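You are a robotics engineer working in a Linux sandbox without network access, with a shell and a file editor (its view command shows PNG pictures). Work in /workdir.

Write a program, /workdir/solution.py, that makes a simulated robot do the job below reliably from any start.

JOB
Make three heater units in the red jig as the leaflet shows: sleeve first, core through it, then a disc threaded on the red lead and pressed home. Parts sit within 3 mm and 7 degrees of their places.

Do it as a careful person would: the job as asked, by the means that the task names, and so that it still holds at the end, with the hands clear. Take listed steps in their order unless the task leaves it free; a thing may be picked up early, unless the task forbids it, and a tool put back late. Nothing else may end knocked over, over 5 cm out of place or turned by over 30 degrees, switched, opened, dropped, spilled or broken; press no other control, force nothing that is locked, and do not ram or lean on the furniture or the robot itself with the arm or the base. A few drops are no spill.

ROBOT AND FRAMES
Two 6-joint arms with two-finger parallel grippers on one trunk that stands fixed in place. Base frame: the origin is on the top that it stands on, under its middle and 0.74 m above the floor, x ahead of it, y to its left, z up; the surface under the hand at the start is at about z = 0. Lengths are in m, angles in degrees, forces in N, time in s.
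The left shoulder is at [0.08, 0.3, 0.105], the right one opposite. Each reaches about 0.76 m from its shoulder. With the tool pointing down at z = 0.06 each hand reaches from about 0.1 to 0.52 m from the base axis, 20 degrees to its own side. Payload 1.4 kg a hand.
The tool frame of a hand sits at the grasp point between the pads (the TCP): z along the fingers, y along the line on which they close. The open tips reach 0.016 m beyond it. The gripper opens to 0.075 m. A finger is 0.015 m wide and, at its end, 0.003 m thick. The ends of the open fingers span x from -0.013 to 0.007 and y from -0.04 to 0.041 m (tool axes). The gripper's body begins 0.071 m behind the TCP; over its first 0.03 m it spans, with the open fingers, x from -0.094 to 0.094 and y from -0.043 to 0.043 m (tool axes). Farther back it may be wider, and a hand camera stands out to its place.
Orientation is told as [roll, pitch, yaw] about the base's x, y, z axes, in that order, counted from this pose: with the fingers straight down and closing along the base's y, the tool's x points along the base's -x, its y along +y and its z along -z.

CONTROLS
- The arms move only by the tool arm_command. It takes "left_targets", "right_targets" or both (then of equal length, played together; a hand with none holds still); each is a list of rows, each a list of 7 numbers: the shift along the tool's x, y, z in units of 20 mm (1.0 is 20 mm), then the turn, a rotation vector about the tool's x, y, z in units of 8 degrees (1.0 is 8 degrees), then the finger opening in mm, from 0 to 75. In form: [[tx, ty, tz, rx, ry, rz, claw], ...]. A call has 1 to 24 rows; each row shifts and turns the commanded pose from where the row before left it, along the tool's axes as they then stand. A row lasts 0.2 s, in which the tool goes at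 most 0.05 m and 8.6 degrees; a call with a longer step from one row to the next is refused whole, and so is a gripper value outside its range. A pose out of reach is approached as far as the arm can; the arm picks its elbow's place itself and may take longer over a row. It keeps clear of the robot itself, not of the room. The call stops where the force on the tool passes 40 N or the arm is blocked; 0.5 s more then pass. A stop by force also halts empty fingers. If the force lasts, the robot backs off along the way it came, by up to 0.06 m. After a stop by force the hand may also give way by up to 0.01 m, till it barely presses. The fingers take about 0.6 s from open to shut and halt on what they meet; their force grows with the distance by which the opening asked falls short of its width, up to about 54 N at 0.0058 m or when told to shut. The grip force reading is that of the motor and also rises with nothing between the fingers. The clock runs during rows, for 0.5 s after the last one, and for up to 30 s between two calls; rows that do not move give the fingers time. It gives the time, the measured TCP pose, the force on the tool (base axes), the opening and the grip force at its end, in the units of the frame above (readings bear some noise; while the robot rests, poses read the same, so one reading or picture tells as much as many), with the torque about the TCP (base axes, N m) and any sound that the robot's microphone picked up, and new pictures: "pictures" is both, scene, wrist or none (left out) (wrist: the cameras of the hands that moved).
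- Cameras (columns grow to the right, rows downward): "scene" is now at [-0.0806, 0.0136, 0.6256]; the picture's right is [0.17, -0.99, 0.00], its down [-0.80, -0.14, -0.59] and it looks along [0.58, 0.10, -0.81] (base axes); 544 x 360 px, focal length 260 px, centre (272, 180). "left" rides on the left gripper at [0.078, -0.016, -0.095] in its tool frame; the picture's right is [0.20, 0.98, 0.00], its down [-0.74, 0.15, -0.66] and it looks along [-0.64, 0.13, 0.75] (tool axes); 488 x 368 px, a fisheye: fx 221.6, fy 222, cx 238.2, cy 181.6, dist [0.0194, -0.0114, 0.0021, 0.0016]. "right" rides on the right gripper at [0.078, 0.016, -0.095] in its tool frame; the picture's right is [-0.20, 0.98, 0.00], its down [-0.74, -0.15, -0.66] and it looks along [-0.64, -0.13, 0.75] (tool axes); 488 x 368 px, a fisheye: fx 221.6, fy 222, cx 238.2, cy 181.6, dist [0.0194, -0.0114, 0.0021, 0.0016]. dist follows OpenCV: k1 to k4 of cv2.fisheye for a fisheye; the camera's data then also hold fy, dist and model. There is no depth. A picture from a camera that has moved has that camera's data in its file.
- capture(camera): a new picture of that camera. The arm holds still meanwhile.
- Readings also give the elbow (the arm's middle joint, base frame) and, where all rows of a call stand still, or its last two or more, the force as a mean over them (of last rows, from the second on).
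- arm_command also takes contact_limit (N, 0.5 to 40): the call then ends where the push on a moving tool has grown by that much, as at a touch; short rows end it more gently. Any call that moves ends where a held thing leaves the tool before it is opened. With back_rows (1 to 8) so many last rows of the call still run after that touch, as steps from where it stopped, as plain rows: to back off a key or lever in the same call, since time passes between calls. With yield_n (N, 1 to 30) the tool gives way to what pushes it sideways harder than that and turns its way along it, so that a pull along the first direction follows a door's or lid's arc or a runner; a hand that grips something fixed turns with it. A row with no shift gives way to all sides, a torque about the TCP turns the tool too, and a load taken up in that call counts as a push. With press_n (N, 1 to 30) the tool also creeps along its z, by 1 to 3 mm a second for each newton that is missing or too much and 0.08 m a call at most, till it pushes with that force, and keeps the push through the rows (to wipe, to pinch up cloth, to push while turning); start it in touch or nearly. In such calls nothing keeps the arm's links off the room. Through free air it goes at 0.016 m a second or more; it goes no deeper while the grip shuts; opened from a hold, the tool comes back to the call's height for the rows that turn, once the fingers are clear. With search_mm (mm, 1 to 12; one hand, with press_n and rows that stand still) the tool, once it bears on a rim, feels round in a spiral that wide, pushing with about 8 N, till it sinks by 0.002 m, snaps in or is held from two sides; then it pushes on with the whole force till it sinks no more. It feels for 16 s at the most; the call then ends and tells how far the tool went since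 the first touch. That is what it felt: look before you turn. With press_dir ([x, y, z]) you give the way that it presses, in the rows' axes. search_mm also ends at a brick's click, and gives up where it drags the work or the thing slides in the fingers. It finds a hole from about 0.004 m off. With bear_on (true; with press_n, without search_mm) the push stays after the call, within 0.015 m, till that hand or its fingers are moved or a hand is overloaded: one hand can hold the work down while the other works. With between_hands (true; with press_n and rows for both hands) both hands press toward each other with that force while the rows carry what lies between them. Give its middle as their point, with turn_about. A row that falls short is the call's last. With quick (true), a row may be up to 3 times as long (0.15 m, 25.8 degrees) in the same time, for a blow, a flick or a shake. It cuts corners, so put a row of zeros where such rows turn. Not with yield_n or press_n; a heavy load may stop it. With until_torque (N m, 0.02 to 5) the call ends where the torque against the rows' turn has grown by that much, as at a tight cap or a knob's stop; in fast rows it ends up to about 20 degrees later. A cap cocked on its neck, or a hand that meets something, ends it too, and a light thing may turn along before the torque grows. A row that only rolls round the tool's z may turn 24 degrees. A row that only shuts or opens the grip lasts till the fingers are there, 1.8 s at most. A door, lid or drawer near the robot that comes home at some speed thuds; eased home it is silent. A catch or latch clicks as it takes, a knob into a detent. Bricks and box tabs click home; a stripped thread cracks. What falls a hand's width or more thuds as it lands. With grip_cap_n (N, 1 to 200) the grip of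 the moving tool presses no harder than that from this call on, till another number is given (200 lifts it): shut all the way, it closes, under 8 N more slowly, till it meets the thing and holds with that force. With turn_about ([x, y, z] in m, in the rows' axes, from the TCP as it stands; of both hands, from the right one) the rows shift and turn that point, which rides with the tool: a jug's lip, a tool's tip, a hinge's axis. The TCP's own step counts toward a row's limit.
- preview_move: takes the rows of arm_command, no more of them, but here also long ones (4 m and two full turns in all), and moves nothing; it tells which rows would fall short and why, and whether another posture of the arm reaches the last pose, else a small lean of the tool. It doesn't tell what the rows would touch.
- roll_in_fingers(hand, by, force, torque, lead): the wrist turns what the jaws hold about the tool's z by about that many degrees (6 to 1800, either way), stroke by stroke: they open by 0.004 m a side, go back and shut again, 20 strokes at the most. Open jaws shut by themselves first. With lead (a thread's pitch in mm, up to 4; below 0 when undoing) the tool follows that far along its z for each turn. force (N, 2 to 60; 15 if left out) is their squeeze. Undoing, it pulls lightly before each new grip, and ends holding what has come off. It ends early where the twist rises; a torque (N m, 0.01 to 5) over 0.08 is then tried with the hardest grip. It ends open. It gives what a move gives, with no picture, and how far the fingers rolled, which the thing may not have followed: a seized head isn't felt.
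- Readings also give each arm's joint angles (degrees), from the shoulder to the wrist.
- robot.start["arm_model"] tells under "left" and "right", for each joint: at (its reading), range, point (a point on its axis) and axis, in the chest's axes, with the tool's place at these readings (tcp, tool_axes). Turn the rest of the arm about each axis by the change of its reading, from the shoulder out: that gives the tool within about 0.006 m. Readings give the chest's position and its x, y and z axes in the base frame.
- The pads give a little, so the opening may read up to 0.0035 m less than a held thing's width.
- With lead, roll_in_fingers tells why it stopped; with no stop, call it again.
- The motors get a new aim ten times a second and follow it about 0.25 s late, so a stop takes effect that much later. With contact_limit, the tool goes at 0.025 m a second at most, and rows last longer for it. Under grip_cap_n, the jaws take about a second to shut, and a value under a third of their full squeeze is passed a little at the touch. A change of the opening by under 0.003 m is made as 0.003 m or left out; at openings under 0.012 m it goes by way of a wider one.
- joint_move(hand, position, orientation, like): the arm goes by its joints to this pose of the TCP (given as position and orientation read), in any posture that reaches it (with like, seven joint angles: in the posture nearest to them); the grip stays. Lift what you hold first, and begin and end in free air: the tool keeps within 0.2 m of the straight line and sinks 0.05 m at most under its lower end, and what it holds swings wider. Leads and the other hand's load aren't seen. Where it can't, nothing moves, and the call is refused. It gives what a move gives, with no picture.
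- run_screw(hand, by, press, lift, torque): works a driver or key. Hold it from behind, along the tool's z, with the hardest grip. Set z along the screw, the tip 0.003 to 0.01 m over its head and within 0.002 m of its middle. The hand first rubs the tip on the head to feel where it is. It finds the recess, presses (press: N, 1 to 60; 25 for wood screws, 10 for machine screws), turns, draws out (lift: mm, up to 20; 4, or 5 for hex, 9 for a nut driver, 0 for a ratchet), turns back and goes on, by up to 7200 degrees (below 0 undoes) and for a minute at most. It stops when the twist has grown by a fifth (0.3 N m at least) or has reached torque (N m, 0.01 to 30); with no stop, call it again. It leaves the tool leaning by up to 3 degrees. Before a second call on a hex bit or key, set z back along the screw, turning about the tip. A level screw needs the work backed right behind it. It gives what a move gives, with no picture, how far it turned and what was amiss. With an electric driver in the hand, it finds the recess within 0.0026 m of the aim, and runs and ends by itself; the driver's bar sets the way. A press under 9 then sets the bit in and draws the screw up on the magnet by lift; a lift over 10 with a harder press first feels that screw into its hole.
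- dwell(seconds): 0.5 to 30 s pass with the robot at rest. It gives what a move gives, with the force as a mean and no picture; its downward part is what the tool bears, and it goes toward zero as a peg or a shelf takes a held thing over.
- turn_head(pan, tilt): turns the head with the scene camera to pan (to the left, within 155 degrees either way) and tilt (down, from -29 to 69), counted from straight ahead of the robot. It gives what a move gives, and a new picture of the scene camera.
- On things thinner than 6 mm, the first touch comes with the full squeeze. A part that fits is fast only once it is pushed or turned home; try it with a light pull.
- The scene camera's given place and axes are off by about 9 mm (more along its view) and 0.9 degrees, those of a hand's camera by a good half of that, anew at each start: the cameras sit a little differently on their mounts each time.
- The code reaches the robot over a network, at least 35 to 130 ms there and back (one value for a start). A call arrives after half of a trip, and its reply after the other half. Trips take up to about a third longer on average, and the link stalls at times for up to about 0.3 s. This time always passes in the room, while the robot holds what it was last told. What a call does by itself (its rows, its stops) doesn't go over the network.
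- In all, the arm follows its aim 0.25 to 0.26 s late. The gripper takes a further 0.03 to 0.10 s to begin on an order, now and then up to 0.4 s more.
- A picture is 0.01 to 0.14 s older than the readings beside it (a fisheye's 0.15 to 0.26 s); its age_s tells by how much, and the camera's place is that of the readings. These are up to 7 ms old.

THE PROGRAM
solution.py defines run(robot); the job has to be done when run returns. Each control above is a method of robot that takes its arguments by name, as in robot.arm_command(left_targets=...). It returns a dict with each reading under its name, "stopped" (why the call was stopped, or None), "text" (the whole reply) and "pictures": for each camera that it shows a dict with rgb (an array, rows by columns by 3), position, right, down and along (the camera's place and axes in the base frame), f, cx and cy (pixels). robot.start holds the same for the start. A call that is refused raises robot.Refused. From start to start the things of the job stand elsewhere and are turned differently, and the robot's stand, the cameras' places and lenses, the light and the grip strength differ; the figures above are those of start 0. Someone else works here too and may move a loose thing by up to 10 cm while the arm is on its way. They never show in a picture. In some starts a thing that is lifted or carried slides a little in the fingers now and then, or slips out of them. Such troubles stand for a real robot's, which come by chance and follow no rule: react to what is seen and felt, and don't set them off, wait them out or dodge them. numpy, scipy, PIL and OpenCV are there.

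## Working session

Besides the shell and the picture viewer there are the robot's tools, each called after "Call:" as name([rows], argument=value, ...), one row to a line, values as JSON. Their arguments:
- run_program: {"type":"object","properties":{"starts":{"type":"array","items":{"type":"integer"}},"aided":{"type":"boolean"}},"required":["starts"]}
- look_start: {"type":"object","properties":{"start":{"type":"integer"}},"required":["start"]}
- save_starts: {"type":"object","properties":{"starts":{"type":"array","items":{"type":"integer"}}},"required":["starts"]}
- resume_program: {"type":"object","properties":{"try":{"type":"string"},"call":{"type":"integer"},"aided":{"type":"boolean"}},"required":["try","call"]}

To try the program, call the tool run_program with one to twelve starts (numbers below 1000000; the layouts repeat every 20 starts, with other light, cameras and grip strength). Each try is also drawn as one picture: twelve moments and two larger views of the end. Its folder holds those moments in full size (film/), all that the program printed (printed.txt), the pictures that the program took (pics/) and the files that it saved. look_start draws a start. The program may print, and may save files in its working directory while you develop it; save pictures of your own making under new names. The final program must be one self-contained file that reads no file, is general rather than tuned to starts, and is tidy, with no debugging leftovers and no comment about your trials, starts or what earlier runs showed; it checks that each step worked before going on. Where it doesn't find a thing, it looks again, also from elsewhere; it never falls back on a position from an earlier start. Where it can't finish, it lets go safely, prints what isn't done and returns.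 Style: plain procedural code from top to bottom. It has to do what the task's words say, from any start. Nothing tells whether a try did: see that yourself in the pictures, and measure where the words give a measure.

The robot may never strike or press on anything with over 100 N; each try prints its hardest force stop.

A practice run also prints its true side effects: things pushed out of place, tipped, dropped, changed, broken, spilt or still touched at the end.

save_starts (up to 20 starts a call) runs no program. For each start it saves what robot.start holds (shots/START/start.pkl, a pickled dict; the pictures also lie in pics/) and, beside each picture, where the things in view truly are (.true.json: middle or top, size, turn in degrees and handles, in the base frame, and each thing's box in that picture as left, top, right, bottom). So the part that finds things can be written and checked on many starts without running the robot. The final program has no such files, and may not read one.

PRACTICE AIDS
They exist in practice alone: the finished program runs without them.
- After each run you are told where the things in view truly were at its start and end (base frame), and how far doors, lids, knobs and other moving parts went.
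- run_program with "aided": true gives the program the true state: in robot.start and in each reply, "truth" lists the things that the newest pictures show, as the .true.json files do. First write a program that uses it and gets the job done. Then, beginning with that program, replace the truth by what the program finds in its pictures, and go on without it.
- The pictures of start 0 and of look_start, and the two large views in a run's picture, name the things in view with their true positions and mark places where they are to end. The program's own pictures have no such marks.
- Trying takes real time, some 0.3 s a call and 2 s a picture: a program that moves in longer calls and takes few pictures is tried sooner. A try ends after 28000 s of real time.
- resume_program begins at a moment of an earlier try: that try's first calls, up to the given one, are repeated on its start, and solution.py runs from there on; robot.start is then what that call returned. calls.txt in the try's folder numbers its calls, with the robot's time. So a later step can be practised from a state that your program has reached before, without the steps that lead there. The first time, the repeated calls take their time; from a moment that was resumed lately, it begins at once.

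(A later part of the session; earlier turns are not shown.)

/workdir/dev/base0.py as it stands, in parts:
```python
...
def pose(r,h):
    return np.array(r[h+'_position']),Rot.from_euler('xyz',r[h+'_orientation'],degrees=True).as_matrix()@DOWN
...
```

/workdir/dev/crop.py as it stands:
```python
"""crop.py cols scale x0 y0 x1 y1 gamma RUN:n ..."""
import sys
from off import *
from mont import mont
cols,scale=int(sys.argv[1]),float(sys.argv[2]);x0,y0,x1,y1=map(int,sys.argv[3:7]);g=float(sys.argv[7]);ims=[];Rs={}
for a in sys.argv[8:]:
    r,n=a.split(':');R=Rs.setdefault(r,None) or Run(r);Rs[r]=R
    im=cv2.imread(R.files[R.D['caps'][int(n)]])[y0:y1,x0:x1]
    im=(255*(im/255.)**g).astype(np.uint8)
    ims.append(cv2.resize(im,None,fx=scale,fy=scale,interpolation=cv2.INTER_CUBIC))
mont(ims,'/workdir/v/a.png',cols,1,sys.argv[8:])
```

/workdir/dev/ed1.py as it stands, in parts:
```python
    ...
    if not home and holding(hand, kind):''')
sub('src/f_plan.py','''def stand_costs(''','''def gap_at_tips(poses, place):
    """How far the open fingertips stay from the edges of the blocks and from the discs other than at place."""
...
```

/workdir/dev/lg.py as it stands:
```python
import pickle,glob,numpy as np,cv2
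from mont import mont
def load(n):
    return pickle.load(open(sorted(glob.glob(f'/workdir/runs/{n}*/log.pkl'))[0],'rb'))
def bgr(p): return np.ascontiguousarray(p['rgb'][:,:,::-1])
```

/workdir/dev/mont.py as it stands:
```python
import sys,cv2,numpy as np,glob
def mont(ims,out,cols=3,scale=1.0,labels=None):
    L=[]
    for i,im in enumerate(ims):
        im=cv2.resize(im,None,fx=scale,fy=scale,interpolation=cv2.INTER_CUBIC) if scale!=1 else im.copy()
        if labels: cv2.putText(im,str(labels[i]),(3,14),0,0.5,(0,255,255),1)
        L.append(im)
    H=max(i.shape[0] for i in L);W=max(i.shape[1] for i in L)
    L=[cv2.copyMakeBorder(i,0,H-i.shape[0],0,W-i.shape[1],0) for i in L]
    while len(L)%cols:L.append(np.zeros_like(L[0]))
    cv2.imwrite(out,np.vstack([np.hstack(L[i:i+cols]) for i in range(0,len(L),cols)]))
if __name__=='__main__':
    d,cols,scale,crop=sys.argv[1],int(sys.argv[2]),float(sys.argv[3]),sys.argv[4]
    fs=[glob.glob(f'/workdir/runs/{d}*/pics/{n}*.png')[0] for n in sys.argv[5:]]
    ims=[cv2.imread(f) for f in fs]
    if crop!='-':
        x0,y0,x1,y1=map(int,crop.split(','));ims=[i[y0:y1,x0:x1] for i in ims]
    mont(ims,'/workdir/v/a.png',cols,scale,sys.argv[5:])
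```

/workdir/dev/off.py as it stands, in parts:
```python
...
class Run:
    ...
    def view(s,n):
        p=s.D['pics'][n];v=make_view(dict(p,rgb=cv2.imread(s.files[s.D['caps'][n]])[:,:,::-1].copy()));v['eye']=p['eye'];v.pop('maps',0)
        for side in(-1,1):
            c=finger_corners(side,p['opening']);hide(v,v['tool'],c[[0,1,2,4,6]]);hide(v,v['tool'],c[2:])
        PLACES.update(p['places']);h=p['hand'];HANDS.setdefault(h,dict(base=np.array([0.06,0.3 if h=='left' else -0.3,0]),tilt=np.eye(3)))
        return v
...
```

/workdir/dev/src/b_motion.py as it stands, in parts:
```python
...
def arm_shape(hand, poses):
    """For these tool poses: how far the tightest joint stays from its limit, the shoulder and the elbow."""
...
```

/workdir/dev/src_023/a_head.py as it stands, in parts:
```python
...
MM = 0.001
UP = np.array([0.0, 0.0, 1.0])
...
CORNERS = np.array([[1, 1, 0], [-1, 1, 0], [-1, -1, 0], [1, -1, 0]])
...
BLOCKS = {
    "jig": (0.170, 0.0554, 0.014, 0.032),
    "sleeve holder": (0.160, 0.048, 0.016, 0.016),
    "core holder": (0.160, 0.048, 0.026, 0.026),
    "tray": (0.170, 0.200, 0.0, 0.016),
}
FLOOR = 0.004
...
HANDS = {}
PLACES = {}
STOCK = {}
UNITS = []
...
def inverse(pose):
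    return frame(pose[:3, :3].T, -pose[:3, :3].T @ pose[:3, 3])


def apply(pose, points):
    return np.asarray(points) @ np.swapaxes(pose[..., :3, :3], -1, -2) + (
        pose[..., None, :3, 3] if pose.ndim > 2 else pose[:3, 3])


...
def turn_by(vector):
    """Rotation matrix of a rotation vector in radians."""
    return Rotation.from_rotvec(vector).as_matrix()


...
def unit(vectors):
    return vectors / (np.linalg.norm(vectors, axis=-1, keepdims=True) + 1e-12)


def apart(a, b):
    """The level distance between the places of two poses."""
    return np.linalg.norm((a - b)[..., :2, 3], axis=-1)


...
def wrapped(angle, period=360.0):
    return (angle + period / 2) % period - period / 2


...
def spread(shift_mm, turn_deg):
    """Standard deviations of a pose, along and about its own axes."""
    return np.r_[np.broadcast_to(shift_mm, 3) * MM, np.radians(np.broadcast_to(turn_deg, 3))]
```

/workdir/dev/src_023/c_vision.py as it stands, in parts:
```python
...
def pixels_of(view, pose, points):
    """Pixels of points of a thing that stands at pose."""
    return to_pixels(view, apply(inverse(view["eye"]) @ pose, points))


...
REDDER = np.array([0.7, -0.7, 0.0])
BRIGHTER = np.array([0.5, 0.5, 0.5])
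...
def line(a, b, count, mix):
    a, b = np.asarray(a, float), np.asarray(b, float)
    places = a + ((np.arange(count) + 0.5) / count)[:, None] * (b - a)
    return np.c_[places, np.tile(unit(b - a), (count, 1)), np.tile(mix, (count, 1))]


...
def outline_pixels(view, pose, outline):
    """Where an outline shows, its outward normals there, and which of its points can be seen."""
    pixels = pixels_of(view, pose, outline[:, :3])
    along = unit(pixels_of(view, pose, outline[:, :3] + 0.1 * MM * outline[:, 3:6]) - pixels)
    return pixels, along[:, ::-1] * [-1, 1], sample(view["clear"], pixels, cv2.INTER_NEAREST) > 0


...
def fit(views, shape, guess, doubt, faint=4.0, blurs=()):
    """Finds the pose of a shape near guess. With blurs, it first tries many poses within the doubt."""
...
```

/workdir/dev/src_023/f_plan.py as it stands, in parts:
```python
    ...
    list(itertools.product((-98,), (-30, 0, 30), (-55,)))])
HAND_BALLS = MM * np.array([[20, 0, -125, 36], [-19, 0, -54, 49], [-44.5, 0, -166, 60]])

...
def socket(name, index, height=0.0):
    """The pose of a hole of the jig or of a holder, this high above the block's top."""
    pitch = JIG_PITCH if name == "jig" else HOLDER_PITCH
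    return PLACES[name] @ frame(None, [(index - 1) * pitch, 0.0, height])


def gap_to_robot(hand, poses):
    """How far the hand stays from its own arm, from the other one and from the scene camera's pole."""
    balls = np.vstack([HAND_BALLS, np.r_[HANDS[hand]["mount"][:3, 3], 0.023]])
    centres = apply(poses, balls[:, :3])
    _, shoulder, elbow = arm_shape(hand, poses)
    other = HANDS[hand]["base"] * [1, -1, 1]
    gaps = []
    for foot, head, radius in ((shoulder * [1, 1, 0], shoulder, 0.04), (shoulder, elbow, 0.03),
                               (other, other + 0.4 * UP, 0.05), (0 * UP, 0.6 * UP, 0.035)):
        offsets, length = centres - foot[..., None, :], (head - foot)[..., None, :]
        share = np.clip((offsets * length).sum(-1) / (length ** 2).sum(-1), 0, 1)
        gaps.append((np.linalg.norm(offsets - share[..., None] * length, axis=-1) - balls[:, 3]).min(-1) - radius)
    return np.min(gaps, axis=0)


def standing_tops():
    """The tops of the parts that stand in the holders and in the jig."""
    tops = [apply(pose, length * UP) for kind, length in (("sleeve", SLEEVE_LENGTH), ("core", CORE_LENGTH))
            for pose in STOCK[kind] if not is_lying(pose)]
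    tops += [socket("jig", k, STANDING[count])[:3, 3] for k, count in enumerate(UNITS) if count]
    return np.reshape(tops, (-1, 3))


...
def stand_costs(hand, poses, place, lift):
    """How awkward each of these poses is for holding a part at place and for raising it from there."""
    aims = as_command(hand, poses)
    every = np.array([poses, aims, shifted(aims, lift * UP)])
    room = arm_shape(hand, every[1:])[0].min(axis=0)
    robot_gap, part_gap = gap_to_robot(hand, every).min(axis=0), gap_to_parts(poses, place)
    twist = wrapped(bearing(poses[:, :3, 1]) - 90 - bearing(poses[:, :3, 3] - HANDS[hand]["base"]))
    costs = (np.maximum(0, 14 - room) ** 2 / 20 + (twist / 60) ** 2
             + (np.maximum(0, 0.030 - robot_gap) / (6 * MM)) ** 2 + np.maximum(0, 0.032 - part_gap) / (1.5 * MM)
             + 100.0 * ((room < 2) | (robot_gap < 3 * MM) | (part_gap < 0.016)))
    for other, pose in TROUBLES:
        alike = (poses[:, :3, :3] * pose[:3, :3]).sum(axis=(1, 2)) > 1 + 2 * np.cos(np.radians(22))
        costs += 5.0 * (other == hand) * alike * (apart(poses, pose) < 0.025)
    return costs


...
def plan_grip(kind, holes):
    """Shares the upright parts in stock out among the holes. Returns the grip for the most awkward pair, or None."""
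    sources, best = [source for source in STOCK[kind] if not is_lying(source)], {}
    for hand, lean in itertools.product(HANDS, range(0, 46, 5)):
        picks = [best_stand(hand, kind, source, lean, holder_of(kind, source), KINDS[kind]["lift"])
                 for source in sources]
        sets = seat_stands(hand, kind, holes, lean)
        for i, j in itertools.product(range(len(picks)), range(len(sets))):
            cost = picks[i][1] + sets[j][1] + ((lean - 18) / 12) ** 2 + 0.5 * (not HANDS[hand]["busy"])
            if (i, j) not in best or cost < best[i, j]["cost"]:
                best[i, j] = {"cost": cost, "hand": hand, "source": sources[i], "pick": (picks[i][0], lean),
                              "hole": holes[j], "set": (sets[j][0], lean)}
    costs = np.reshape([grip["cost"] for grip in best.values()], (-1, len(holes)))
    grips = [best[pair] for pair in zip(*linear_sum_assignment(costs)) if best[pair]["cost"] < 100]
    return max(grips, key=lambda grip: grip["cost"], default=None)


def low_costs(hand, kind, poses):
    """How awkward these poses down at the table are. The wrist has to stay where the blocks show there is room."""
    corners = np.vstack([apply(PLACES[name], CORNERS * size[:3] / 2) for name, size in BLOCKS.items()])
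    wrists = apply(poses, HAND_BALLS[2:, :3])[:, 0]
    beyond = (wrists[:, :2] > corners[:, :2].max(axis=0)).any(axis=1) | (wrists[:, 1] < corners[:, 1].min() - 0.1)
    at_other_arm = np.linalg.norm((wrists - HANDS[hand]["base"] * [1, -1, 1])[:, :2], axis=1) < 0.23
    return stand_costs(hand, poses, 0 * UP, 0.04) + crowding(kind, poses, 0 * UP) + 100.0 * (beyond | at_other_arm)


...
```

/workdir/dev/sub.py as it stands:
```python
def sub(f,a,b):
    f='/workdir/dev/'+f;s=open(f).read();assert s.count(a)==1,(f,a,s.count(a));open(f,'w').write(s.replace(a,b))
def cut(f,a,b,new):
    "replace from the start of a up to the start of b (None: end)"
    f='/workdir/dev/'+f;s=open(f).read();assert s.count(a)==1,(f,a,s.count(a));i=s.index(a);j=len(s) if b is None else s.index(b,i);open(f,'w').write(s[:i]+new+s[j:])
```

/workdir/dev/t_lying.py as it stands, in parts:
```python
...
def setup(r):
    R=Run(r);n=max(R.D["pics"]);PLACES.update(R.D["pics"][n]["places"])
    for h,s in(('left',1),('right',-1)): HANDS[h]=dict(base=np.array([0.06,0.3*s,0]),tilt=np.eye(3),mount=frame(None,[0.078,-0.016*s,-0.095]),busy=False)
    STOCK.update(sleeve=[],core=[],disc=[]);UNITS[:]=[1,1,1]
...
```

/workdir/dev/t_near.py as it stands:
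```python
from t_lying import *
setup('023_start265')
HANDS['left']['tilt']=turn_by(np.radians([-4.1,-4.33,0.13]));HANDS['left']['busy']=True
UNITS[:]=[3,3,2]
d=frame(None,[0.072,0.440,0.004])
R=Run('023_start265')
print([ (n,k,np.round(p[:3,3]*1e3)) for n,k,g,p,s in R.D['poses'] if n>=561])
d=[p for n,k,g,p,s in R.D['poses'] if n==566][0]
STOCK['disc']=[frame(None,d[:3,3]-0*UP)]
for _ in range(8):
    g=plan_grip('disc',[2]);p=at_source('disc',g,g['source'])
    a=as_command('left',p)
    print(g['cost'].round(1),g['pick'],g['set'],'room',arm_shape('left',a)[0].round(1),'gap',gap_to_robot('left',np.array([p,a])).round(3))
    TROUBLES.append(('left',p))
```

View /workdir/v/a.png

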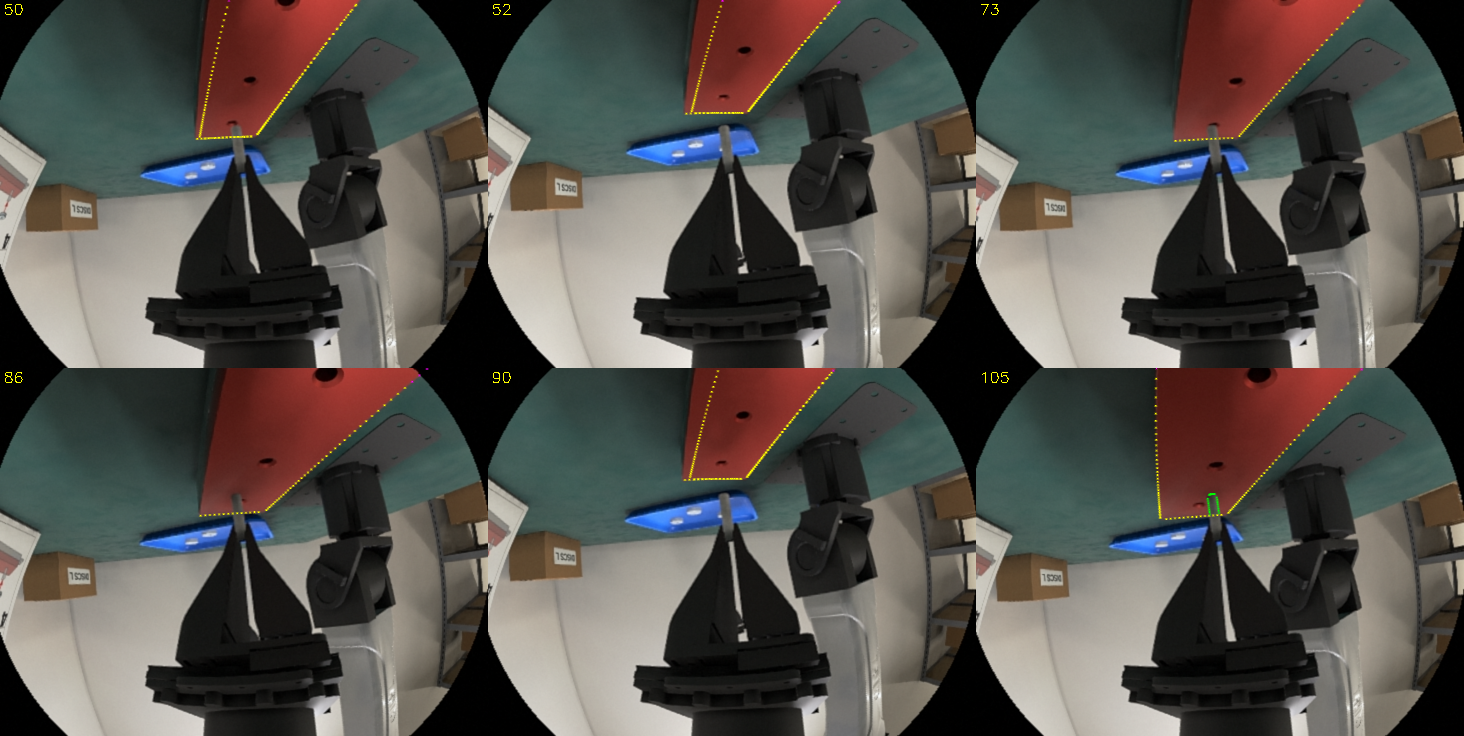

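```bash
cd /workdir/dev; cat src/c_vision.py; cat off.py t_over.py | head -70
```

```text
# ---------------------------------------------------------------- pictures

def to_pixels(view, points):
    """Pixels of points given in the camera's frame."""
    centre = np.array([view["cx"], view["cy"]])
    if "dist" not in view:
        return points[..., :2] / np.maximum(points[..., 2:], MM) * view["f"] + centre
    radius = np.hypot(points[..., 0], points[..., 1]) + 1e-12
    angle = np.arctan2(radius, points[..., 2])
    bent = angle * np.polyval([*view["dist"][::-1], 1.0], angle ** 2)
    return points[..., :2] * (bent / radius)[..., None] * [view["f"], view["fy"]] + centre


def pixels_of(view, pose, points):
    """Pixels of points of a thing that stands at pose."""
    return to_pixels(view, apply(inverse(view["eye"]) @ pose, points))


def sample(image, pixels, how=cv2.INTER_LINEAR):
    pixels = np.atleast_2d(pixels).astype(np.float32)
    values = cv2.remap(image, pixels[..., 0], pixels[..., 1], how)
    return values.reshape(pixels.shape[:-1] + image.shape[2:])


def hide(view, pose, points, margin=2):
    """Takes the convex hull of these points out of the view's usable pixels."""
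    points = np.asarray(points)
    between = points[:, None, None] + np.linspace(0, 1, 5)[:, None] * (points[:, None] - points[:, None, None])
    hull = cv2.convexHull(np.round(pixels_of(view, pose, between.reshape(-1, 3))).astype(np.int32))
    cv2.fillConvexPoly(view["clear"], hull, 0)
    cv2.polylines(view["clear"], [hull], True, 0, 2 * margin)


def finger_corners(side, opening):
    return (FINGER + [0, opening / 2, 0]) * [1, side, 1]


def make_view(picture):
    view = dict(picture, image=picture["rgb"].astype(np.float32), slopes={})
    axes = Rotation.from_matrix(np.c_[picture["right"], picture["down"], picture["along"]]).as_matrix()
    view["eye"] = frame(axes, picture["position"])
    view["clear"] = np.zeros(picture["rgb"].shape[:2], np.uint8)
    view["clear"][3:-3, 3:-3] = 1
    if "dist" in view:
        rows, columns = np.indices(view["clear"].shape)
        view["clear"][(np.hypot(columns - view["cx"], rows - view["cy"]) > 236) | (rows > 300)] = 0
    return view


def take_picture(camera):
    return make_view(LINK["robot"].capture(camera=camera)["pictures"][camera])


def look(hand):
    """A picture of the hand's camera, with its true mount and with the fingers masked."""
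    view = take_picture(hand)
    view["tool"] = tool_pose(hand)
    view["eye"] = view["tool"] @ HANDS[hand]["mount"]
    for side in (-1, 1):
        corners = finger_corners(side, LINK["reply"][hand + "_opening"])
        hide(view, view["tool"], corners[[0, 1, 2, 4, 6]])
        hide(view, view["tool"], corners[2:])
    return view


# ---------------------------------------------------------------- matching outlines to edges
# An outline has one row per point: its place, its direction (anticlockwise round the thing as the
# camera sees it) and the mix of red, green and blue that falls on leaving the thing. A mix of
# zeros stands for any change of colour.

BLOOM = 0.3
REDDER = np.array([0.7, -0.7, 0.0])
BRIGHTER = np.array([0.5, 0.5, 0.5])
PALER = np.array([0.0, 0.7, 0.7])
ANY_CHANGE = np.zeros(3)


def line(a, b, count, mix):
    a, b = np.asarray(a, float), np.asarray(b, float)
    places = a + ((np.arange(count) + 0.5) / count)[:, None] * (b - a)
    return np.c_[places, np.tile(unit(b - a), (count, 1)), np.tile(mix, (count, 1))]


def arc(radius, height, first, last, count, mix):
    angles = np.radians(np.linspace(first, last, count))
    c, s, zero = np.cos(angles), np.sin(angles), np.zeros(count)
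    return np.c_[radius * c, radius * s, zero + height, -s, c, zero, np.tile(mix, (count, 1))]


def flanks(eye, radius, low, high, count, mix):
    """The two sides of an upright cylinder."""
    side = radius * np.cross(UP, unit(eye * [1, 1, 0]))
    return np.vstack([line(side + low * UP, side + high * UP, count, mix),
                      line(high * UP - side, low * UP - side, count, mix)])


def outline_pixels(view, pose, outline):
    """Where an outline shows, its outward normals there, and which of its points can be seen."""
    pixels = pixels_of(view, pose, outline[:, :3])
    along = unit(pixels_of(view, pose, outline[:, :3] + 0.1 * MM * outline[:, 3:6]) - pixels)
    return pixels, along[:, ::-1] * [-1, 1], sample(view["clear"], pixels, cv2.INTER_NEAREST) > 0


def fall(slopes, mix):
    return np.where(mix.any(-1), -(slopes * mix).sum(-1), 0.8 * np.linalg.norm(slopes, axis=-1))


def nearest_edges(view, pixels, normals, mix, reach):
    """Offset along each normal to the best edge within reach, in pixels, and that edge's strength."""
    steps = np.arange(-reach - 2, reach + 2.01, 0.5)
    across = pixels[:, None] + steps[:, None] * normals[:, None]
    along = normals[:, None, ::-1] * [1, -1]
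    colours = sum(sample(view["image"], across + k * along, cv2.INTER_CUBIC) for k in (-1, 0, 1)) / 3
    strength = fall(2 * ndimage.gaussian_filter1d(colours, 1.4, axis=1, order=1), mix[:, None])[:, 3:-3]
    steps = steps[4:-4]
    before, here, after = strength[:, :-2], strength[:, 1:-1], strength[:, 2:]
    peaks = np.where((here >= before) & (here > after), here, 0.0)
    best = np.arange(len(pixels)), np.argmax(peaks * np.exp(-0.5 * (steps / reach) ** 2), axis=1)
    bend = np.minimum((before - 2 * here + after)[best], -1e-6)
    return steps[best[1]] + np.clip(0.25 * (before - after)[best] / bend, -0.25, 0.25), peaks[best]


def rough_scores(view, poses, outline, blur, faint):
    """How well the outline lies on edges of the blurred picture, for many poses at once."""
    if blur not in view["slopes"]:
        soft = cv2.GaussianBlur(view["image"], (0, 0), blur)
        view["slopes"][blur] = [cv2.Sobel(soft, cv2.CV_32F, *d) * blur / 8 * view["clear"][..., None]
                                for d in ((1, 0), (0, 1))]
    _, normals, _ = outline_pixels(view, poses[0], outline)
    pixels = pixels_of(view, poses, outline[:, :3])
    slopes = sum(sample(image, pixels) * normals[:, k, None] for k, image in enumerate(view["slopes"][blur]))
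    strength = fall(slopes, outline[:, 6:])
    return (strength / (np.abs(strength) + 2 * faint)).sum(axis=1)


def refine(views, shape, pose, guess, doubt, faint):
    """Least-squares fit of the outline to the nearest edges. Returns the pose and a report.

    Bright things look a little too large, so the outline may also swell by part of a pixel.
    """
    swell, doubt = BLOOM, np.r_[doubt, 0.2]
    for reach in (4, 3, 2, 2):
        found = []
        for view in views:
            outline = shape(view, apply(inverse(pose), view["eye"][:3, 3]))
            pixels, normals, seen = outline_pixels(view, pose, outline)
            offsets, strength = nearest_edges(view, pixels + swell * normals, normals, outline[:, 6:], reach)
            edges = pixels + (swell + offsets)[:, None] * normals
            found.append((view, outline[:, :3], edges, normals, seen, strength))
        seen, strength = (np.concatenate([f[k] for f in found]) for k in (4, 5))
        usable = seen * np.clip(strength / faint - 0.5, 0, 1)
        for _ in range(3):
            poses = pose @ nudge(np.vstack([np.zeros(6), 1e-6 * np.eye(6)]))
            misses = np.hstack([((pixels_of(f[0], poses, f[1]) - f[2]) * f[3]).sum(-1) for f in found]) + swell
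            slopes = np.vstack([(misses[1:] - misses[0]) / 1e-6, np.ones(len(seen))])
            agree = usable / (1 + (misses[0] / (0.3 * reach)) ** 2)
            weights = agree / 0.5 ** 2
            off = np.r_[step_of(inverse(guess) @ pose), swell - BLOOM]
            certainty = (slopes * weights) @ slopes.T + np.diag(doubt ** -2.0)
            step = -np.linalg.solve(certainty, (slopes * weights) @ misses[0] + off / doubt ** 2)
            pose, swell = pose @ nudge(step[:6]), swell + step[6]
    return pose, {"share": agree.sum() / max(seen.sum(), 1), "seen": seen.mean(), "swell": swell,
                  "score": agree.sum() - 0.5 * (seen - agree).sum() - 0.5 * ((off / doubt) ** 2).sum()}


def fit(views, shape, guess, doubt, faint=4.0, blurs=()):
    """Finds the pose of a shape near guess. With blurs, it first tries many poses within the doubt."""
    starts = [guess]
    if blurs:
        random = np.random.default_rng(0)
        outlines = [shape(view, apply(inverse(guess), view["eye"][:3, 3])) for view in views]
        best, width = np.zeros((1, 6)), 1.1 * doubt
        for blur in blurs:
            steps = np.vstack([best, best[random.integers(len(best), size=1500)]
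                               + width * random.standard_normal((1500, 6))])
            poses = guess @ nudge(steps)
            scores = sum(rough_scores(v, poses, o, blur, faint) for v, o in zip(views, outlines))
            best = steps[np.argsort(0.2 * ((steps / doubt) ** 2).sum(axis=1) - scores)[:20]]
            width = 0.45 * width
        starts += list(guess @ nudge(best[[0, 1, 3, 7]]))
    return max((refine(views, shape, start, guess, doubt, faint) for start in starts), key=lambda f: f[1]["score"])

import glob,pickle,time
from lg import *
for f in sorted(glob.glob('/workdir/dev/src/*.py')): exec(compile(open(f).read(),f,'exec'))
np.set_printoptions(precision=2,suppress=True,linewidth=200)
def overlay(view,items,centre=None,half=40,scale=5):
    im=np.ascontiguousarray(view['rgb'][:,:,::-1]).copy()
    if centre is None: x0,y0=0,0
    else:
        x0=int(np.clip(centre[0]-half,0,im.shape[1]-2*half));y0=int(np.clip(centre[1]-half,0,im.shape[0]-2*half));im=im[y0:y0+2*half,x0:x0+2*half]
    im=cv2.resize(im,None,fx=scale,fy=scale,interpolation=cv2.INTER_CUBIC)
    for shape,pose,col in items:
        o=shape(view,apply(inverse(pose),view['eye'][:3,3]));px,n,seen=outline_pixels(view,pose,o)
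        for p,s in zip(px,seen):
            q=(p-[x0,y0]+0.5)*scale-0.5
            if np.abs(q).max()<5000: cv2.circle(im,tuple(np.round(q*16).astype(int).tolist()),16 if scale>1.6 else 8,col if s else (255,0,255),-1,cv2.LINE_AA,4)
    return im
def relook(reply,hand):
    global take_picture
    LINK['reply']=reply
    take_picture=lambda c: make_view(reply['pictures'][c])
    return look(hand)
class Run:
    def __init__(s,n):
        s.d=sorted(glob.glob(f'/workdir/runs/{n}')+glob.glob(f'/workdir/runs/{n}_*'))[0];s.D=pickle.load(open(s.d+'/dbg.pkl','rb'))
        f=sorted(glob.glob(s.d+'/pics/*.png'),key=lambda f:(int(f.split('/')[-1].split('_')[0]),f));s.files=[x for x in f if not x.split('/')[-1].startswith('000_')]
    def view(s,n):
        p=s.D['pics'][n];v=make_view(dict(p,rgb=cv2.imread(s.files[s.D['caps'][n]])[:,:,::-1].copy()));v['eye']=p['eye'];v.pop('maps',0)
        for side in(-1,1):
            c=finger_corners(side,p['opening']);hide(v,v['tool'],c[[0,1,2,4,6]]);hide(v,v['tool'],c[2:])
        PLACES.update(p['places']);h=p['hand'];HANDS.setdefault(h,dict(base=np.array([0.06,0.3 if h=='left' else -0.3,0]),tilt=np.eye(3)))
        return v
def rep_(t,P,r): print(t,P[:3,3]*1e3,'yaw %.1f'%bearing(P[:3,0]),'tilt',np.degrees(P[:2,2]),'sh %.2f seen %.2f sw %.2f sc %.0f'%(r['share'],r['seen'],r['swell'],r['score']))
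from off import *
import json,os,sys
def scene(f):
    j=json.load(open(f[:-4]+'.json'));j={k:np.array(v) if isinstance(v,list) else v for k,v in j.items()}
    return make_view(dict(j,rgb=cv2.imread(f)[:,:,::-1].copy()))
def truth(r):
    D=pickle.load(open(f'/workdir/runs/{r}/dbg.pkl','rb'));out={}
    for n in sorted(D['truth']):
        for t in D['truth'][n]: out.setdefault(t['name'].replace('shallow disc ',''),np.array(t['centre']))
    out['jig']=np.median([v['places']['jig'][:3,3] for v in D['pics'].values() if v.get('over')=='jig'],axis=0)
    return out
RUNS=sorted(d for d in os.listdir('/workdir/runs') if d[:3] in('016','017','018'))
if __name__=='__main__':
  for r in RUNS:
    T=truth(r);s=r[4:].ljust(8);centre=np.array([0.3,0.12,0])
    for f in sorted(glob.glob(f'/workdir/runs/{r}/pics/*scene.png'))[:2]:
        v=scene(f)
        for name in('jig','tray'):
            p,sc=spot_block(v,name,centre,0.45);s+=' %.2f/%3.0f'%(sc,1e3*np.linalg.norm((p[:3,3]-T[name])[:2]))
        av=[]
        for k in range(3):
            p,sc=spot_block(v,'sleeve holder',centre,0.45,av);av.append(p[:3,3]);s+=' %.2f/%3.0f'%(sc,min(1e3*np.linalg.norm((p[:3,3]-T[n])[:2]) for n in('sleeve holder','core holder')))
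        s+=' |'
    print(s)
```

```bash
cd /workdir/dev; cat > t_graze.py <<'EOF'
from t_over import *
def edges(name,v):
    length,width,side,_=BLOCKS[name];eye=apply(inverse(PLACES[name]),v['eye'][:3,3]);corners=CORNERS*[length/2,width/2,0];out=[]
    for a,b in zip(corners,np.roll(corners,-1,axis=0)):
        f=unit(eye-(a+b)/2)@np.cross(unit(b-a),UP);seen=outline_pixels(v,PLACES[name],line(a,b,20,REDDER))[2].mean();out.append((f,seen))
    return out
if __name__=='__main__':
  import collections
  for r in sorted(d for d in os.listdir('/workdir/runs') if d[:3]=='023'):
    R=Run(r);C=collections.defaultdict(list)
    for n,p in R.D['pics'].items():
        if not p.get('over'): continue
        v=R.view(n);E=edges(p['over'],v)
        used=[s>0.15 and not 0.06<f<0.15 for f,s in E];amb=[s>0.15 and 0.06<f<0.15 for f,s in E]
        C[p['over'][0],sum(used),sum(amb)].append(n)
    print(r[4:],{k:(len(x) if k[1]>2 or len(x)>6 else x) for k,x in sorted(C.items()) if k[2] or k[1]<3})
EOF
python t_graze.py
```

```text
start1014 {}
start1136 {}
start1259 {('c', 3, np.int64(1)): 1}
start143 {('j', 3, np.int64(1)): 1, ('s', 3, np.int64(1)): 5}
start265 {('c', 3, np.int64(1)): 1, ('j', np.int64(2), np.int64(1)): [464], ('j', 3, np.int64(1)): 6}
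start389 {}
start415 {('j', np.int64(2), np.int64(1)): 35}
start538 {('c', 3, np.int64(1)): 1}
start640 {}
start761 {}
start887 {}
start912 {}
```

```bash
cd /workdir/dev; cat > t_graze2.py <<'EOF'
from t_graze import *
import off
def shape_maker(depth,div):
  def block_shape(name):
    length, width, side, _ = BLOCKS[name]
    fold, bevel = (REDDER, 0.5 * MM) if name == "jig" else (BRIGHTER, 0.0)
    corners = CORNERS * [length / 2, width / 2, 0] - bevel * UP
    def shape(view, eye):
        parts = []
        for a, b in zip(corners, np.roll(corners, -1, axis=0)):
            along = unit(b - a)
            a, b = a + 3 * MM * along, b - 3 * MM * along
            count = int(np.linalg.norm(b - a) / (3.5 * MM))
            facing = unit(eye - (a + b) / 2) @ np.cross(along, UP)
            if facing < 0.06 or facing > 0.15:
                parts.append(line(a, b, count, fold if facing > 0.06 else REDDER))
            elif div: parts.append(line(a-depth*side*UP, b-depth*side*UP, count//div, REDDER))
            if facing > 0.25:
                parts.append(line(a - side * UP, b - side * UP, count // 2, REDDER))
        return np.vstack(parts)
    return shape
  return block_shape
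R=Run('023_start415')
def hole_px(v,pose): return pixels_of(v,pose,[[-0.055,0,0],[0,0,0]]).ravel()
for n in (50,52,73,86,90,105,108,137,157,183,227,311):
    if n not in R.D['pics']: continue
    v=R.view(n);g=PLACES['jig'];print(n,np.round([f for f,s in edges('jig',v)],2))
    for depth,div in((0,0),(0,2),(0.5,2)):
        sh=shape_maker(depth,div)('jig')
        p,r=fit([v],sh,g,spread((8,8,7),(2,2,3)),3.0,(6,4,2,1.5))
        rel=inverse(v['tool'])@p;t=apply(inverse(p),v['tool'][:3,3])
        print('   ',depth,div,'tool in jig',t*1e3,'holes',hole_px(v,p).round(1),'sh %.2f sc %.0f'%(r['share'],r['score']))
EOF
python t_graze2.py; python crop.py 3 3 180 40 340 160 1 023_start415:52 023_start415:73 023_start415:105
```

```text
50 [ 0.07 -0.91 -0.5  -0.01]
    0 0 tool in jig [-39.55   1.95  46.24] holes [230.9 121.2 252.   72.4] sh 0.95 sc 48
    0 2 tool in jig [-27.64   4.7   49.69] holes [232.  123.  250.1  80.8] sh 0.95 sc 67
    0.5 2 tool in jig [-24.71   5.64  50.76] holes [232.4 123.2 250.2  82.3] sh 0.95 sc 66
52 [ 0.08 -0.9  -0.51 -0.08]
    0 0 tool in jig [-46.82   2.82  59.35] holes [234.1  95.6 258.9  43.6] sh 1.00 sc 47
    0 2 tool in jig [-36.31   5.33  62.7 ] holes [235.   97.3 256.7  51.5] sh 0.99 sc 64
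    0.5 2 tool in jig [-33.59   6.32  63.85] holes [235.5  97.6 256.8  53. ] sh 0.99 sc 62
73 [ 0.1  -0.92 -0.56 -0.12]
    0 0 tool in jig [-48.13   3.2   39.33] holes [236.5 123.4 263.2  73.6] sh 0.95 sc 48
    0 2 tool in jig [-37.41   5.97  42.23] holes [237.4 125.  260.4  81.9] sh 0.95 sc 66
    0.5 2 tool in jig [-33.88   7.32  43.47] holes [238.  125.3 260.5  83.8] sh 0.95 sc 65
86 [ 0.12 -0.93 -0.6  -0.18]
    0 0 tool in jig [-51.14   3.41  31.71] holes [239.4 131.6 270.7  85.3] sh 0.94 sc 47
    0 2 tool in jig [-38.7    7.02  34.56] holes [240.5 133.3 266.5  94.6] sh 0.93 sc 65
    0.5 2 tool in jig [-33.74   8.91  35.92] holes [241.3 133.6 266.3  97.1] sh 0.94 sc 65
90 [ 0.08 -0.89 -0.51 -0.08]
    0 0 tool in jig [-47.07   2.6   60.83] holes [232.6  93.4 257.1  40.8] sh 0.97 sc 45
    0 2 tool in jig [-37.72   4.57  63.73] holes [233.4  95.  254.9  48.1] sh 0.98 sc 61
    0.5 2 tool in jig [-34.85   5.41  64.9 ] holes [233.8  95.3 254.8  49.8] sh 0.98 sc 61
105 [ 0.   -0.95 -0.48  0.05]
    0 0 tool in jig [-33.79  -4.81  34.66] holes [222.9 136.7 240.   98.8] sh 0.96 sc 89
    0 2 tool in jig [-33.79  -4.81  34.66] holes [222.9 136.7 240.   98.8] sh 0.96 sc 89
    0.5 2 tool in jig [-33.79  -4.81  34.66] holes [222.9 136.7 240.   98.8] sh 0.96 sc 89
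```

View /workdir/v/a.png

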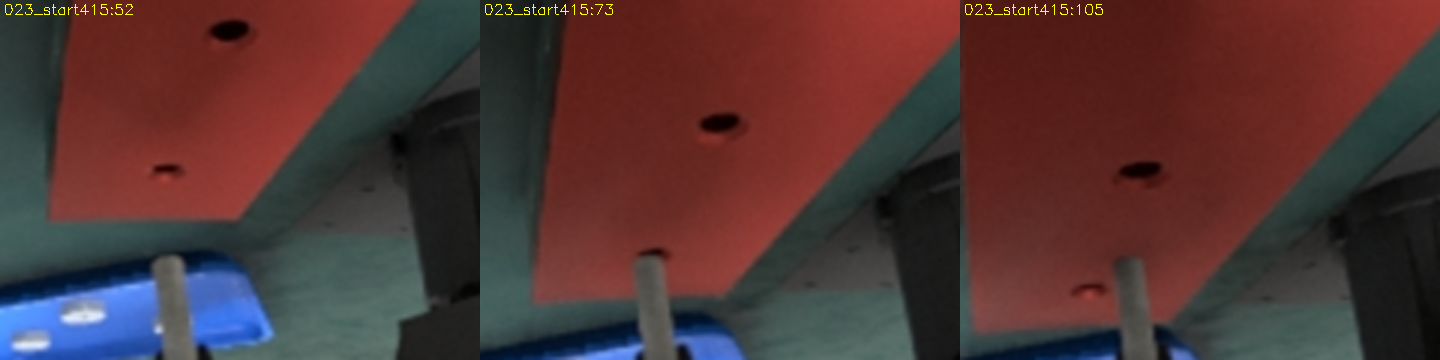

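```bash
cd /workdir/dev; cat sub.py; python - <<'EOF'
from sub import *
sub('src/d_things.py','''            if facing < 0.06 or facing > 0.15:
                parts.append(line(a, b, count, fold if facing > 0.06 else REDDER))
''','''            grazing = 0.06 < facing < 0.15
            parts.append(line(a, b, count // 3 if grazing else count, fold if facing > 0.06 else REDDER))
''') if False else None
EOF
cat src/g_survey.py
```

```text
def sub(f,a,b):
    f='/workdir/dev/'+f;s=open(f).read();assert s.count(a)==1,(f,a,s.count(a));open(f,'w').write(s.replace(a,b))
def cut(f,a,b,new):
    "replace from the start of a up to the start of b (None: end)"
    f='/workdir/dev/'+f;s=open(f).read();assert s.count(a)==1,(f,a,s.count(a));i=s.index(a);j=len(s) if b is None else s.index(b,i);open(f,'w').write(s[:i]+new+s[j:])
# ---------------------------------------------------------------- finding things

def rest(hand, yaw):
    base = HANDS[hand]["base"]
    yaw *= np.sign(base[1])
    travel(hand, frame(hand_axes(yaw, 20), base + about_z(yaw) @ [0.27, 0.0, 0.16]))
    HANDS[hand]["busy"] = False


def use(hand):
    """Sends the other hand to rest on its own side, so that this one has the table to itself."""
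    for other, state in HANDS.items():
        if other != hand and state["busy"]:
            near = np.linalg.norm((PLACES["jig"][:3, 3] - state["base"])[:2])
            rest(other, np.interp(near, (0.15, 0.35), (70, 30)))
        state["busy"] = other == hand


def hands_near(place):
    """The hand that sees this place best, and the other one too if the place is awkward for it."""
    misfits = {hand: abs(np.linalg.norm((place - state["base"])[:2]) - 0.28) for hand, state in HANDS.items()}
    hands = sorted(HANDS, key=misfits.get)
    return hands if misfits[hands[0]] > 0.08 else hands[:1]


def look_down_on(hand, place, turn=0.0):
    """A picture from high above the place."""
    use(hand)
    out = (place - HANDS[hand]["base"]) * [1, 1, 0]
    far = np.clip(np.linalg.norm(out) - 0.03, 0.2, 0.46)
    lean = np.interp(np.linalg.norm(out) - far, (-0.08, 0.03, 0.2), (0, 18, 35))
    travel(hand, frame(hand_axes(bearing(out) + turn, lean), HANDS[hand]["base"] + far * unit(out) + 0.14 * UP))
    return look(hand)


def spot_in_scenes(views, name, centre=(0.3, 0.12), span=0.45, avoid=()):
    """The best match for a block in these scene pictures. The newest one counts most."""
    found = [spot_block(view, name, np.array(centre), span, avoid) for view in views]
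    return max([(pose, score - 0.1) for pose, score in found[:-1]] + found[-1:], key=lambda match: match[1])


def overview(views):
    """The rough places of all blocks, or None. While an arm hides one, both swing away for another picture."""
    for yaw in (None, 75, 10):
        for hand in HANDS if yaw else ():
            rest(hand, yaw)
        views = views + [take_picture("scene")]
        found = {name: spot_in_scenes(views, name) for name in ("jig", "tray")}
        first = spot_in_scenes(views, "sleeve holder")[0][:2, 3]
        second = spot_in_scenes(views, "sleeve holder", avoid=[first])[0][:2, 3]
        for name, place in zip(("sleeve holder", "core holder"), sorted((first, second), key=lambda p: p[0])):
            found[name] = spot_in_scenes(views, name, place, 0.02)
        if all(score > (0.55 if "holder" in name else 0.35) for name, (_, score) in found.items()):
            return {name: pose for name, (pose, _) in found.items()}
    return None


def survey(hand, name):
    """Looks for a block from above, round where it was last seen. Returns the picture, or None."""
    others = [PLACES[other][:3, 3] for other in BLOCKS if other != name]
    for count, turn in enumerate((0, 35, -35, 0, 35)):
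        if count == 3:
            use(None)
            PLACES[name] = (overview([]) or PLACES)[name]
        view = look_down_on(hand, PLACES[name][:3, 3], turn)
        pose, score = spot_block(view, name, PLACES[name][:3, 3], 0.13, others)
        if score < 0.3:
            continue
        moved = apart(pose, PLACES[name])
        PLACES[name] = pose @ frame(about_z(0 if pose[:3, 0] @ PLACES[name][:3, 0] > 0 else 180))
        if moved < 0.05 and (name == "tray" or sight_block(hand, view, name)):
            return view
    return None


def in_holder(view, kind, index):
    """The pose of the part in this hole of its holder, or None if the hole is empty."""
    name = kind + " holder"
    sunk = BLOCKS[name][3] - FLOOR
    doubt = spread((0.8, 0.8, 0.3), (1.5, 1.5, 12 if kind == "core" else 1))
    pose, report = see_part(view, kind, socket(name, index, -sunk), doubt, sunk + MM)
    return pose if report["share"] > 0.45 else None


def take_stock(kind, hand=None):
    """Finds the parts of this kind that are still to be fitted."""
    name = "tray" if kind == "disc" else kind + " holder"
    view = survey(hand or hands_near(PLACES[name][:3, 3])[0], name)
    if view is None:
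        STOCK[kind] = []
    elif kind == "disc":
        STOCK[kind] = spot_discs(view, PLACES[name][:3, 3], 0.14, FLOOR)
    else:
        STOCK[kind] = [pose for pose in (in_holder(view, kind, k) for k in range(3)) if pose is not None]


def find_things():
    """The first look round. Each hand sees a block, which also tells it which way is up."""
    places = overview([make_view(LINK["robot"].start["pictures"]["scene"])])
    if places is None:
        return False
    PLACES.update(places)
    LINK["last seen"] = places["jig"][:3, 3]
    if survey("left", "jig") is None and survey("right", "jig") is None:
        return False
    for _ in range(2):
        take_stock("sleeve", "right")
        take_stock("core")
        if STOCK["sleeve"] or STOCK["core"]:
            return True
        PLACES["sleeve holder"], PLACES["core holder"] = PLACES["core holder"], PLACES["sleeve holder"]
    return False


def hide_post(view, pose, half_width, height):
    hide(view, pose, np.vstack([CORNERS * half_width, CORNERS * half_width + height * UP]))


def hide_known(view, radius):
    """Masks what could pass for a fallen part: the jig's label and brackets, and the parts that stand in holes."""
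    length, width, _, top = BLOCKS["jig"]
    side = apply(inverse(PLACES["jig"]), view["eye"][:3, 3])[1]
    if abs(side) > width / 2:
        hide(view, PLACES["jig"], list(itertools.product((-0.05, 0.05), (np.sign(side) * width / 2,), (-top, -0.016))))
    for end in (-1, 1):
        hide_post(view, PLACES["jig"] @ frame(None, [end * (length / 2 + 0.010), 0.0, -top]), 0.012, 0.008)
    for hole, count in enumerate(UNITS):
        hide_post(view, socket("jig", hole), radius if count else 2 * MM, STANDING[count])
    for kind, height in (("sleeve", 0.018), ("core", 0.063)):
        for part in STOCK[kind]:
            hide_post(view, socket(kind + " holder", holder_hole(kind, part)), 5 * MM, height)


def block_under(point):
    return next((name for name in BLOCKS if outside(name, point) < 0), None)


def lies_in_the_open(view, foot):
    """True if this point is clear of the robot, and the picture shows round it the surface that should be there."""
    surface = colour_maps(view)[block_under(foot) or "table"]
    to_robot = min(np.linalg.norm((foot - state["base"])[:2]) for state in HANDS.values())
    return to_robot > 0.09 and plan_view(view, surface, foot[2], foot, 0.022, 2 * MM)[0].mean() > 0.25


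def spot_strays(hand, kind, place, turn):
    """Looks down on a place for fallen parts. Returns their poses, each with a score."""
    view, feet = look_down_on(hand, place, turn), points_round(place * [1, 1, 0], 0.13)
    for name in ("sleeve holder", "core holder", "jig"):
        if outside(name, place) < 0.08:
            sight_block(hand, view, name)
    hide_known(view, DISC_RADIUS if kind == "disc" else 5 * MM)
    if kind == "disc":
        found = [(disc, 1.0) for level in [0.0, *map(floor_on, BLOCKS)] for disc in spot_discs(view, place, 0.15, level)
                 if ground(disc[:3, 3]) == level and all(apart(disc, other) > 0.02 for other in STOCK[kind])]
    else:
        feet[:, 2] = ground(feet)
        found = spot_loose(view, kind, feet, np.arange(0, 360, 2.5) if kind == "core" else np.arange(0, 180, 5.0))
        found += spot_loose(view, kind, feet, [None]) if kind == "sleeve" else []
    return [(pose, score) for pose, score in found if lies_in_the_open(view, foot_of(kind, pose))]


def find_stray(kind):
    """Searches round where a part was last seen, then between the blocks, until two pictures agree on it."""
    jig = PLACES["jig"][:3, 3]
    places = [jig + share * (PLACES[name][:3, 3] - jig) for name in BLOCKS if name != "jig" for share in (0.5, 1.0)]
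    start, seen, pairs = LINK["last seen"], [], []
    for count, place in enumerate([start] + sorted(places + [jig], key=lambda place: np.linalg.norm(place - start))):
        for hand, turn in itertools.product(hands_near(place), (30, -30, 0)):
            found = spot_strays(hand, kind, place, turn)
            pairs += [(pose, score + other_score) for pose, score in found for other, other_score in seen
                      if np.linalg.norm(foot_of(kind, pose) - foot_of(kind, other)) < 0.010
                      and abs(pose[:3, 2] @ other[:3, 2]) > 0.97]
            seen += found
            pose, score = max(pairs, key=lambda pair: pair[1], default=(None, 0.0))
            if score > (1.5, 1.35, 1.2)[min(count, 2)]:
                return [pose]
    return []
```

```bash
cd /workdir/dev; python - <<'EOF'
from sub import *
sub('src/d_things.py','''            if facing < 0.06 or facing > 0.15:
                parts.append(line(a, b, count, fold if facing > 0.06 else REDDER))
''','''            grazing = 0.06 < facing < 0.15
            parts.append(line(a, b, count // 3 if grazing else count, fold if facing > 0.06 else REDDER))
''')
sub('src/f_plan.py','HAND_BALLS = MM * np.array([[20, 0, -125, 36], [-19, 0, -54, 49], [-44.5, 0, -166, 60]])',
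 'HAND_BALLS = MM * np.array([[-30, 0, -172, 64], [-28, 0, -35, 60], [12, 0, -126, 25]])')
cut('src/f_plan.py','def gap_to_robot','def standing_tops','''def gap_to_robot(hand, poses):
    """How far the hand stays from its own arm and base, from the other arm and from the scene camera's pole."""
    balls = np.vstack([HAND_BALLS, np.r_[HANDS[hand]["mount"][:3, 3] - 0.035 * UP, 0.023]])
    centres, base = apply(poses, balls[:, :3]), HANDS[hand]["base"]
    _, shoulder, elbow = arm_shape(hand, poses)
    other = base * [1, -1, 1]
    gaps = []
    for foot, head, radius in ((shoulder * [1, 1, 0], shoulder - 0.03 * UP, 0.053), (shoulder, elbow, 0.045),
                               (base + [0, -0.07, 0.026], base + [0, 0.07, 0.026], 0.047),
                               (other, other + 0.4 * UP, 0.06), (0 * UP, 0.6 * UP, 0.042)):
        offsets, length = centres - foot[..., None, :], (head - foot)[..., None, :]
        share = np.clip((offsets * length).sum(-1) / (length ** 2).sum(-1), 0, 1)
        gaps.append((np.linalg.norm(offsets - share[..., None] * length, axis=-1) - balls[:, 3]).min(-1) - radius)
    return np.min(gaps, axis=0)


''')
sub('src/f_plan.py','np.maximum(0, 0.030 - robot_gap) / (6 * MM)','np.maximum(0, 0.018 - robot_gap) / (6 * MM)')
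sub('src/f_plan.py','(robot_gap < 3 * MM)','(robot_gap < -0.012)')
sub('src/f_plan.py','''        alike = (poses[:, :3, :3] * pose[:3, :3]).sum(axis=(1, 2)) > 1 + 2 * np.cos(np.radians(22))
        costs += 5.0 * (other == hand) * alike * (apart(poses, pose) < 0.025)
''','''        turned = np.degrees(Rotation.from_matrix(poses[:, :3, :3] @ pose[:3, :3].T).magnitude())
        costs += (other == hand) * (apart(poses, pose) < 0.025) * np.maximum(0, 8 - turned / 4)
''')
sub('src/f_plan.py','range(0, 46, 5)','range(-15, 46, 5)')
sub('src/f_plan.py','apply(poses, HAND_BALLS[2:, :3])[:, 0]','apply(poses, HAND_BALLS[:, :3])[:, 0]')
sub('src/h_pick.py','    for _ in range(8):\n        grip','    for _ in range(25):\n        grip')
EOF
cat > t_plans.py <<'EOF'
from t_lying import *
import re
def plans(r):
    R=Run(r);pics=R.D['pics'];setup(r);out=[]
    for h in HANDS:
        q=[p for p in pics.values() if p['hand']==h]
        if q:
            p=q[len(q)//2];HANDS[h]['mount']=inverse(p['tool'])@p['eye']
    t=re.findall(r'\[\[(.*)\] \[(.*)\]\]',open(R.d+'/log.txt').read().strip().split('\n')[-1])[0]
    for h,x in zip(HANDS,t): HANDS[h]['tilt']=turn_by(np.radians([float(v) for v in x.split()]))
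    for c,kind in enumerate(('sleeve','core')):
        UNITS[:]=[c]*3;name=kind+' holder'
        STOCK[kind]=[socket(name,k,FLOOR-BLOCKS[name][3]) for k in range(3)]
        for _ in range(3):
            g=plan_grip(kind,[h for h in range(3) if UNITS[h]==c])
            if g is None: out.append('NONE');break
            out.append('%s%d %.1f l%d y%d'%(g['hand'][0],g['hole'],g['cost'],g['set'][1],wrapped(g['set'][0])));UNITS[g['hole']]+=1
            STOCK[kind]=[s for s in STOCK[kind] if s is not g['source']]
    return out
if __name__=='__main__':
  for r in sorted(d for d in os.listdir('/workdir/runs') if d[:3]=='023'):
    new=plans(r)
    for f in('f_plan',): exec(open(f'/workdir/dev/src_023/{f}.py').read(),sys.modules['off'].__dict__)
    globals().update({k:v for k,v in sys.modules['off'].__dict__.items() if k=='plan_grip'});old=plans(r)
    for f in('f_plan',): exec(open(f'/workdir/dev/src/{f}.py').read(),sys.modules['off'].__dict__)
    globals().update({k:v for k,v in sys.modules['off'].__dict__.items() if k=='plan_grip'})
    if old!=new: print(r,int(r[9:])%20,'\n  old',old,'\n  new',new)
EOF
python t_plans.py; python t_near.py
```

```text
023_start1259 19 
  old ['l1 1.5 l20 y-11', 'r2 1.4 l20 y18', 'l0 1.3 l20 y-11', 'l0 2.4 l30 y-1', 'l1 2.1 l25 y-1', 'l2 2.2 l15 y8'] 
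  new ['l1 1.5 l20 y-11', 'l0 1.3 l20 y-11', 'r2 1.3 l15 y18', 'l0 2.4 l30 y-1', 'l1 2.1 l25 y-1', 'l2 2.2 l15 y8']
023_start143 3 
  old ['l0 3.5 l10 y20', 'l1 2.8 l20 y-9', 'r2 2.5 l20 y30', 'r0 6.1 l35 y90', 'l1 2.4 l30 y0', 'l2 2.1 l25 y0'] 
  new ['l0 4.6 l5 y10', 'r2 2.6 l20 y30', 'l1 2.4 l20 y-9', 'l0 3.6 l15 y10', 'l1 2.4 l30 y0', 'l2 2.1 l25 y0']
023_start265 5 
  old ['l0 5.6 l0 y30', 'l1 2.4 l10 y10', 'l2 1.5 l20 y-9', 'r0 12.4 l40 y90', 'l1 2.6 l15 y10', 'l2 1.8 l25 y0'] 
  new ['l0 6.1 l0 y30', 'l2 2.7 l20 y-9', 'l1 1.6 l15 y0', 'l0 9.9 l15 y20', 'l1 3.5 l20 y10', 'l2 1.8 l25 y0']
023_start415 15 
  old ['r0 8.0 l40 y112', 'r2 3.0 l20 y32', 'l1 2.2 l15 y12', 'r0 9.2 l40 y102', 'l1 2.6 l15 y12', 'l2 2.4 l25 y2'] 
  new ['l0 8.8 l0 y22', 'l2 3.2 l20 y-17', 'l1 2.0 l10 y2', 'l0 11.9 l5 y22', 'l1 3.5 l20 y12', 'l2 2.4 l25 y2']
023_start761 1 
  old ['r0 1.7 l20 y29', 'r2 1.5 l20 y19', 'r1 1.5 l15 y19', 'r0 3.0 l30 y9', 'r1 1.6 l20 y9', 'r2 1.6 l20 y9'] 
  new ['r0 1.6 l20 y29', 'r2 1.5 l20 y19', 'r1 1.5 l20 y19', 'r0 3.0 l30 y9', 'r1 1.6 l20 y9', 'r2 1.6 l20 y9']
[(561, 'disc', array([ 77., 512.,  -0.])), (564, 'disc', array([ 77., 512.,  -0.])), (566, 'disc', array([ 72., 426.,   3.]))]
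37.3 (np.float64(90.0), -10) (np.float64(10.00469381546118), -10) room 28.0 gap [-0.01 -0.01]
43.1 (np.float64(80.0), -10) (np.float64(10.00469381546118), -10) room 27.9 gap [-0.01 -0.01]
48.7 (np.float64(70.0), -15) (np.float64(20.00469381546118), -15) room 25.7 gap [-0.01 -0.01]
50.6 (np.float64(100.0), -15) (np.float64(20.00469381546118), -15) room 25.9 gap [-0.01 -0.01]
56.0 (np.float64(70.0), -10) (np.float64(10.00469381546118), -10) room 28.0 gap [-0.01 -0.01]
57.7 (np.float64(110.0), -15) (np.float64(20.00469381546118), -15) room 26.2 gap [-0.01 -0.01]
63.6 (np.float64(60.0), -10) (np.float64(10.00469381546118), -10) room 28.1 gap [-0.01 -0.01]
64.3 (np.float64(90.0), -15) (np.float64(20.00469381546118), -15) room 25.6 gap [-0.01 -0.01]
```

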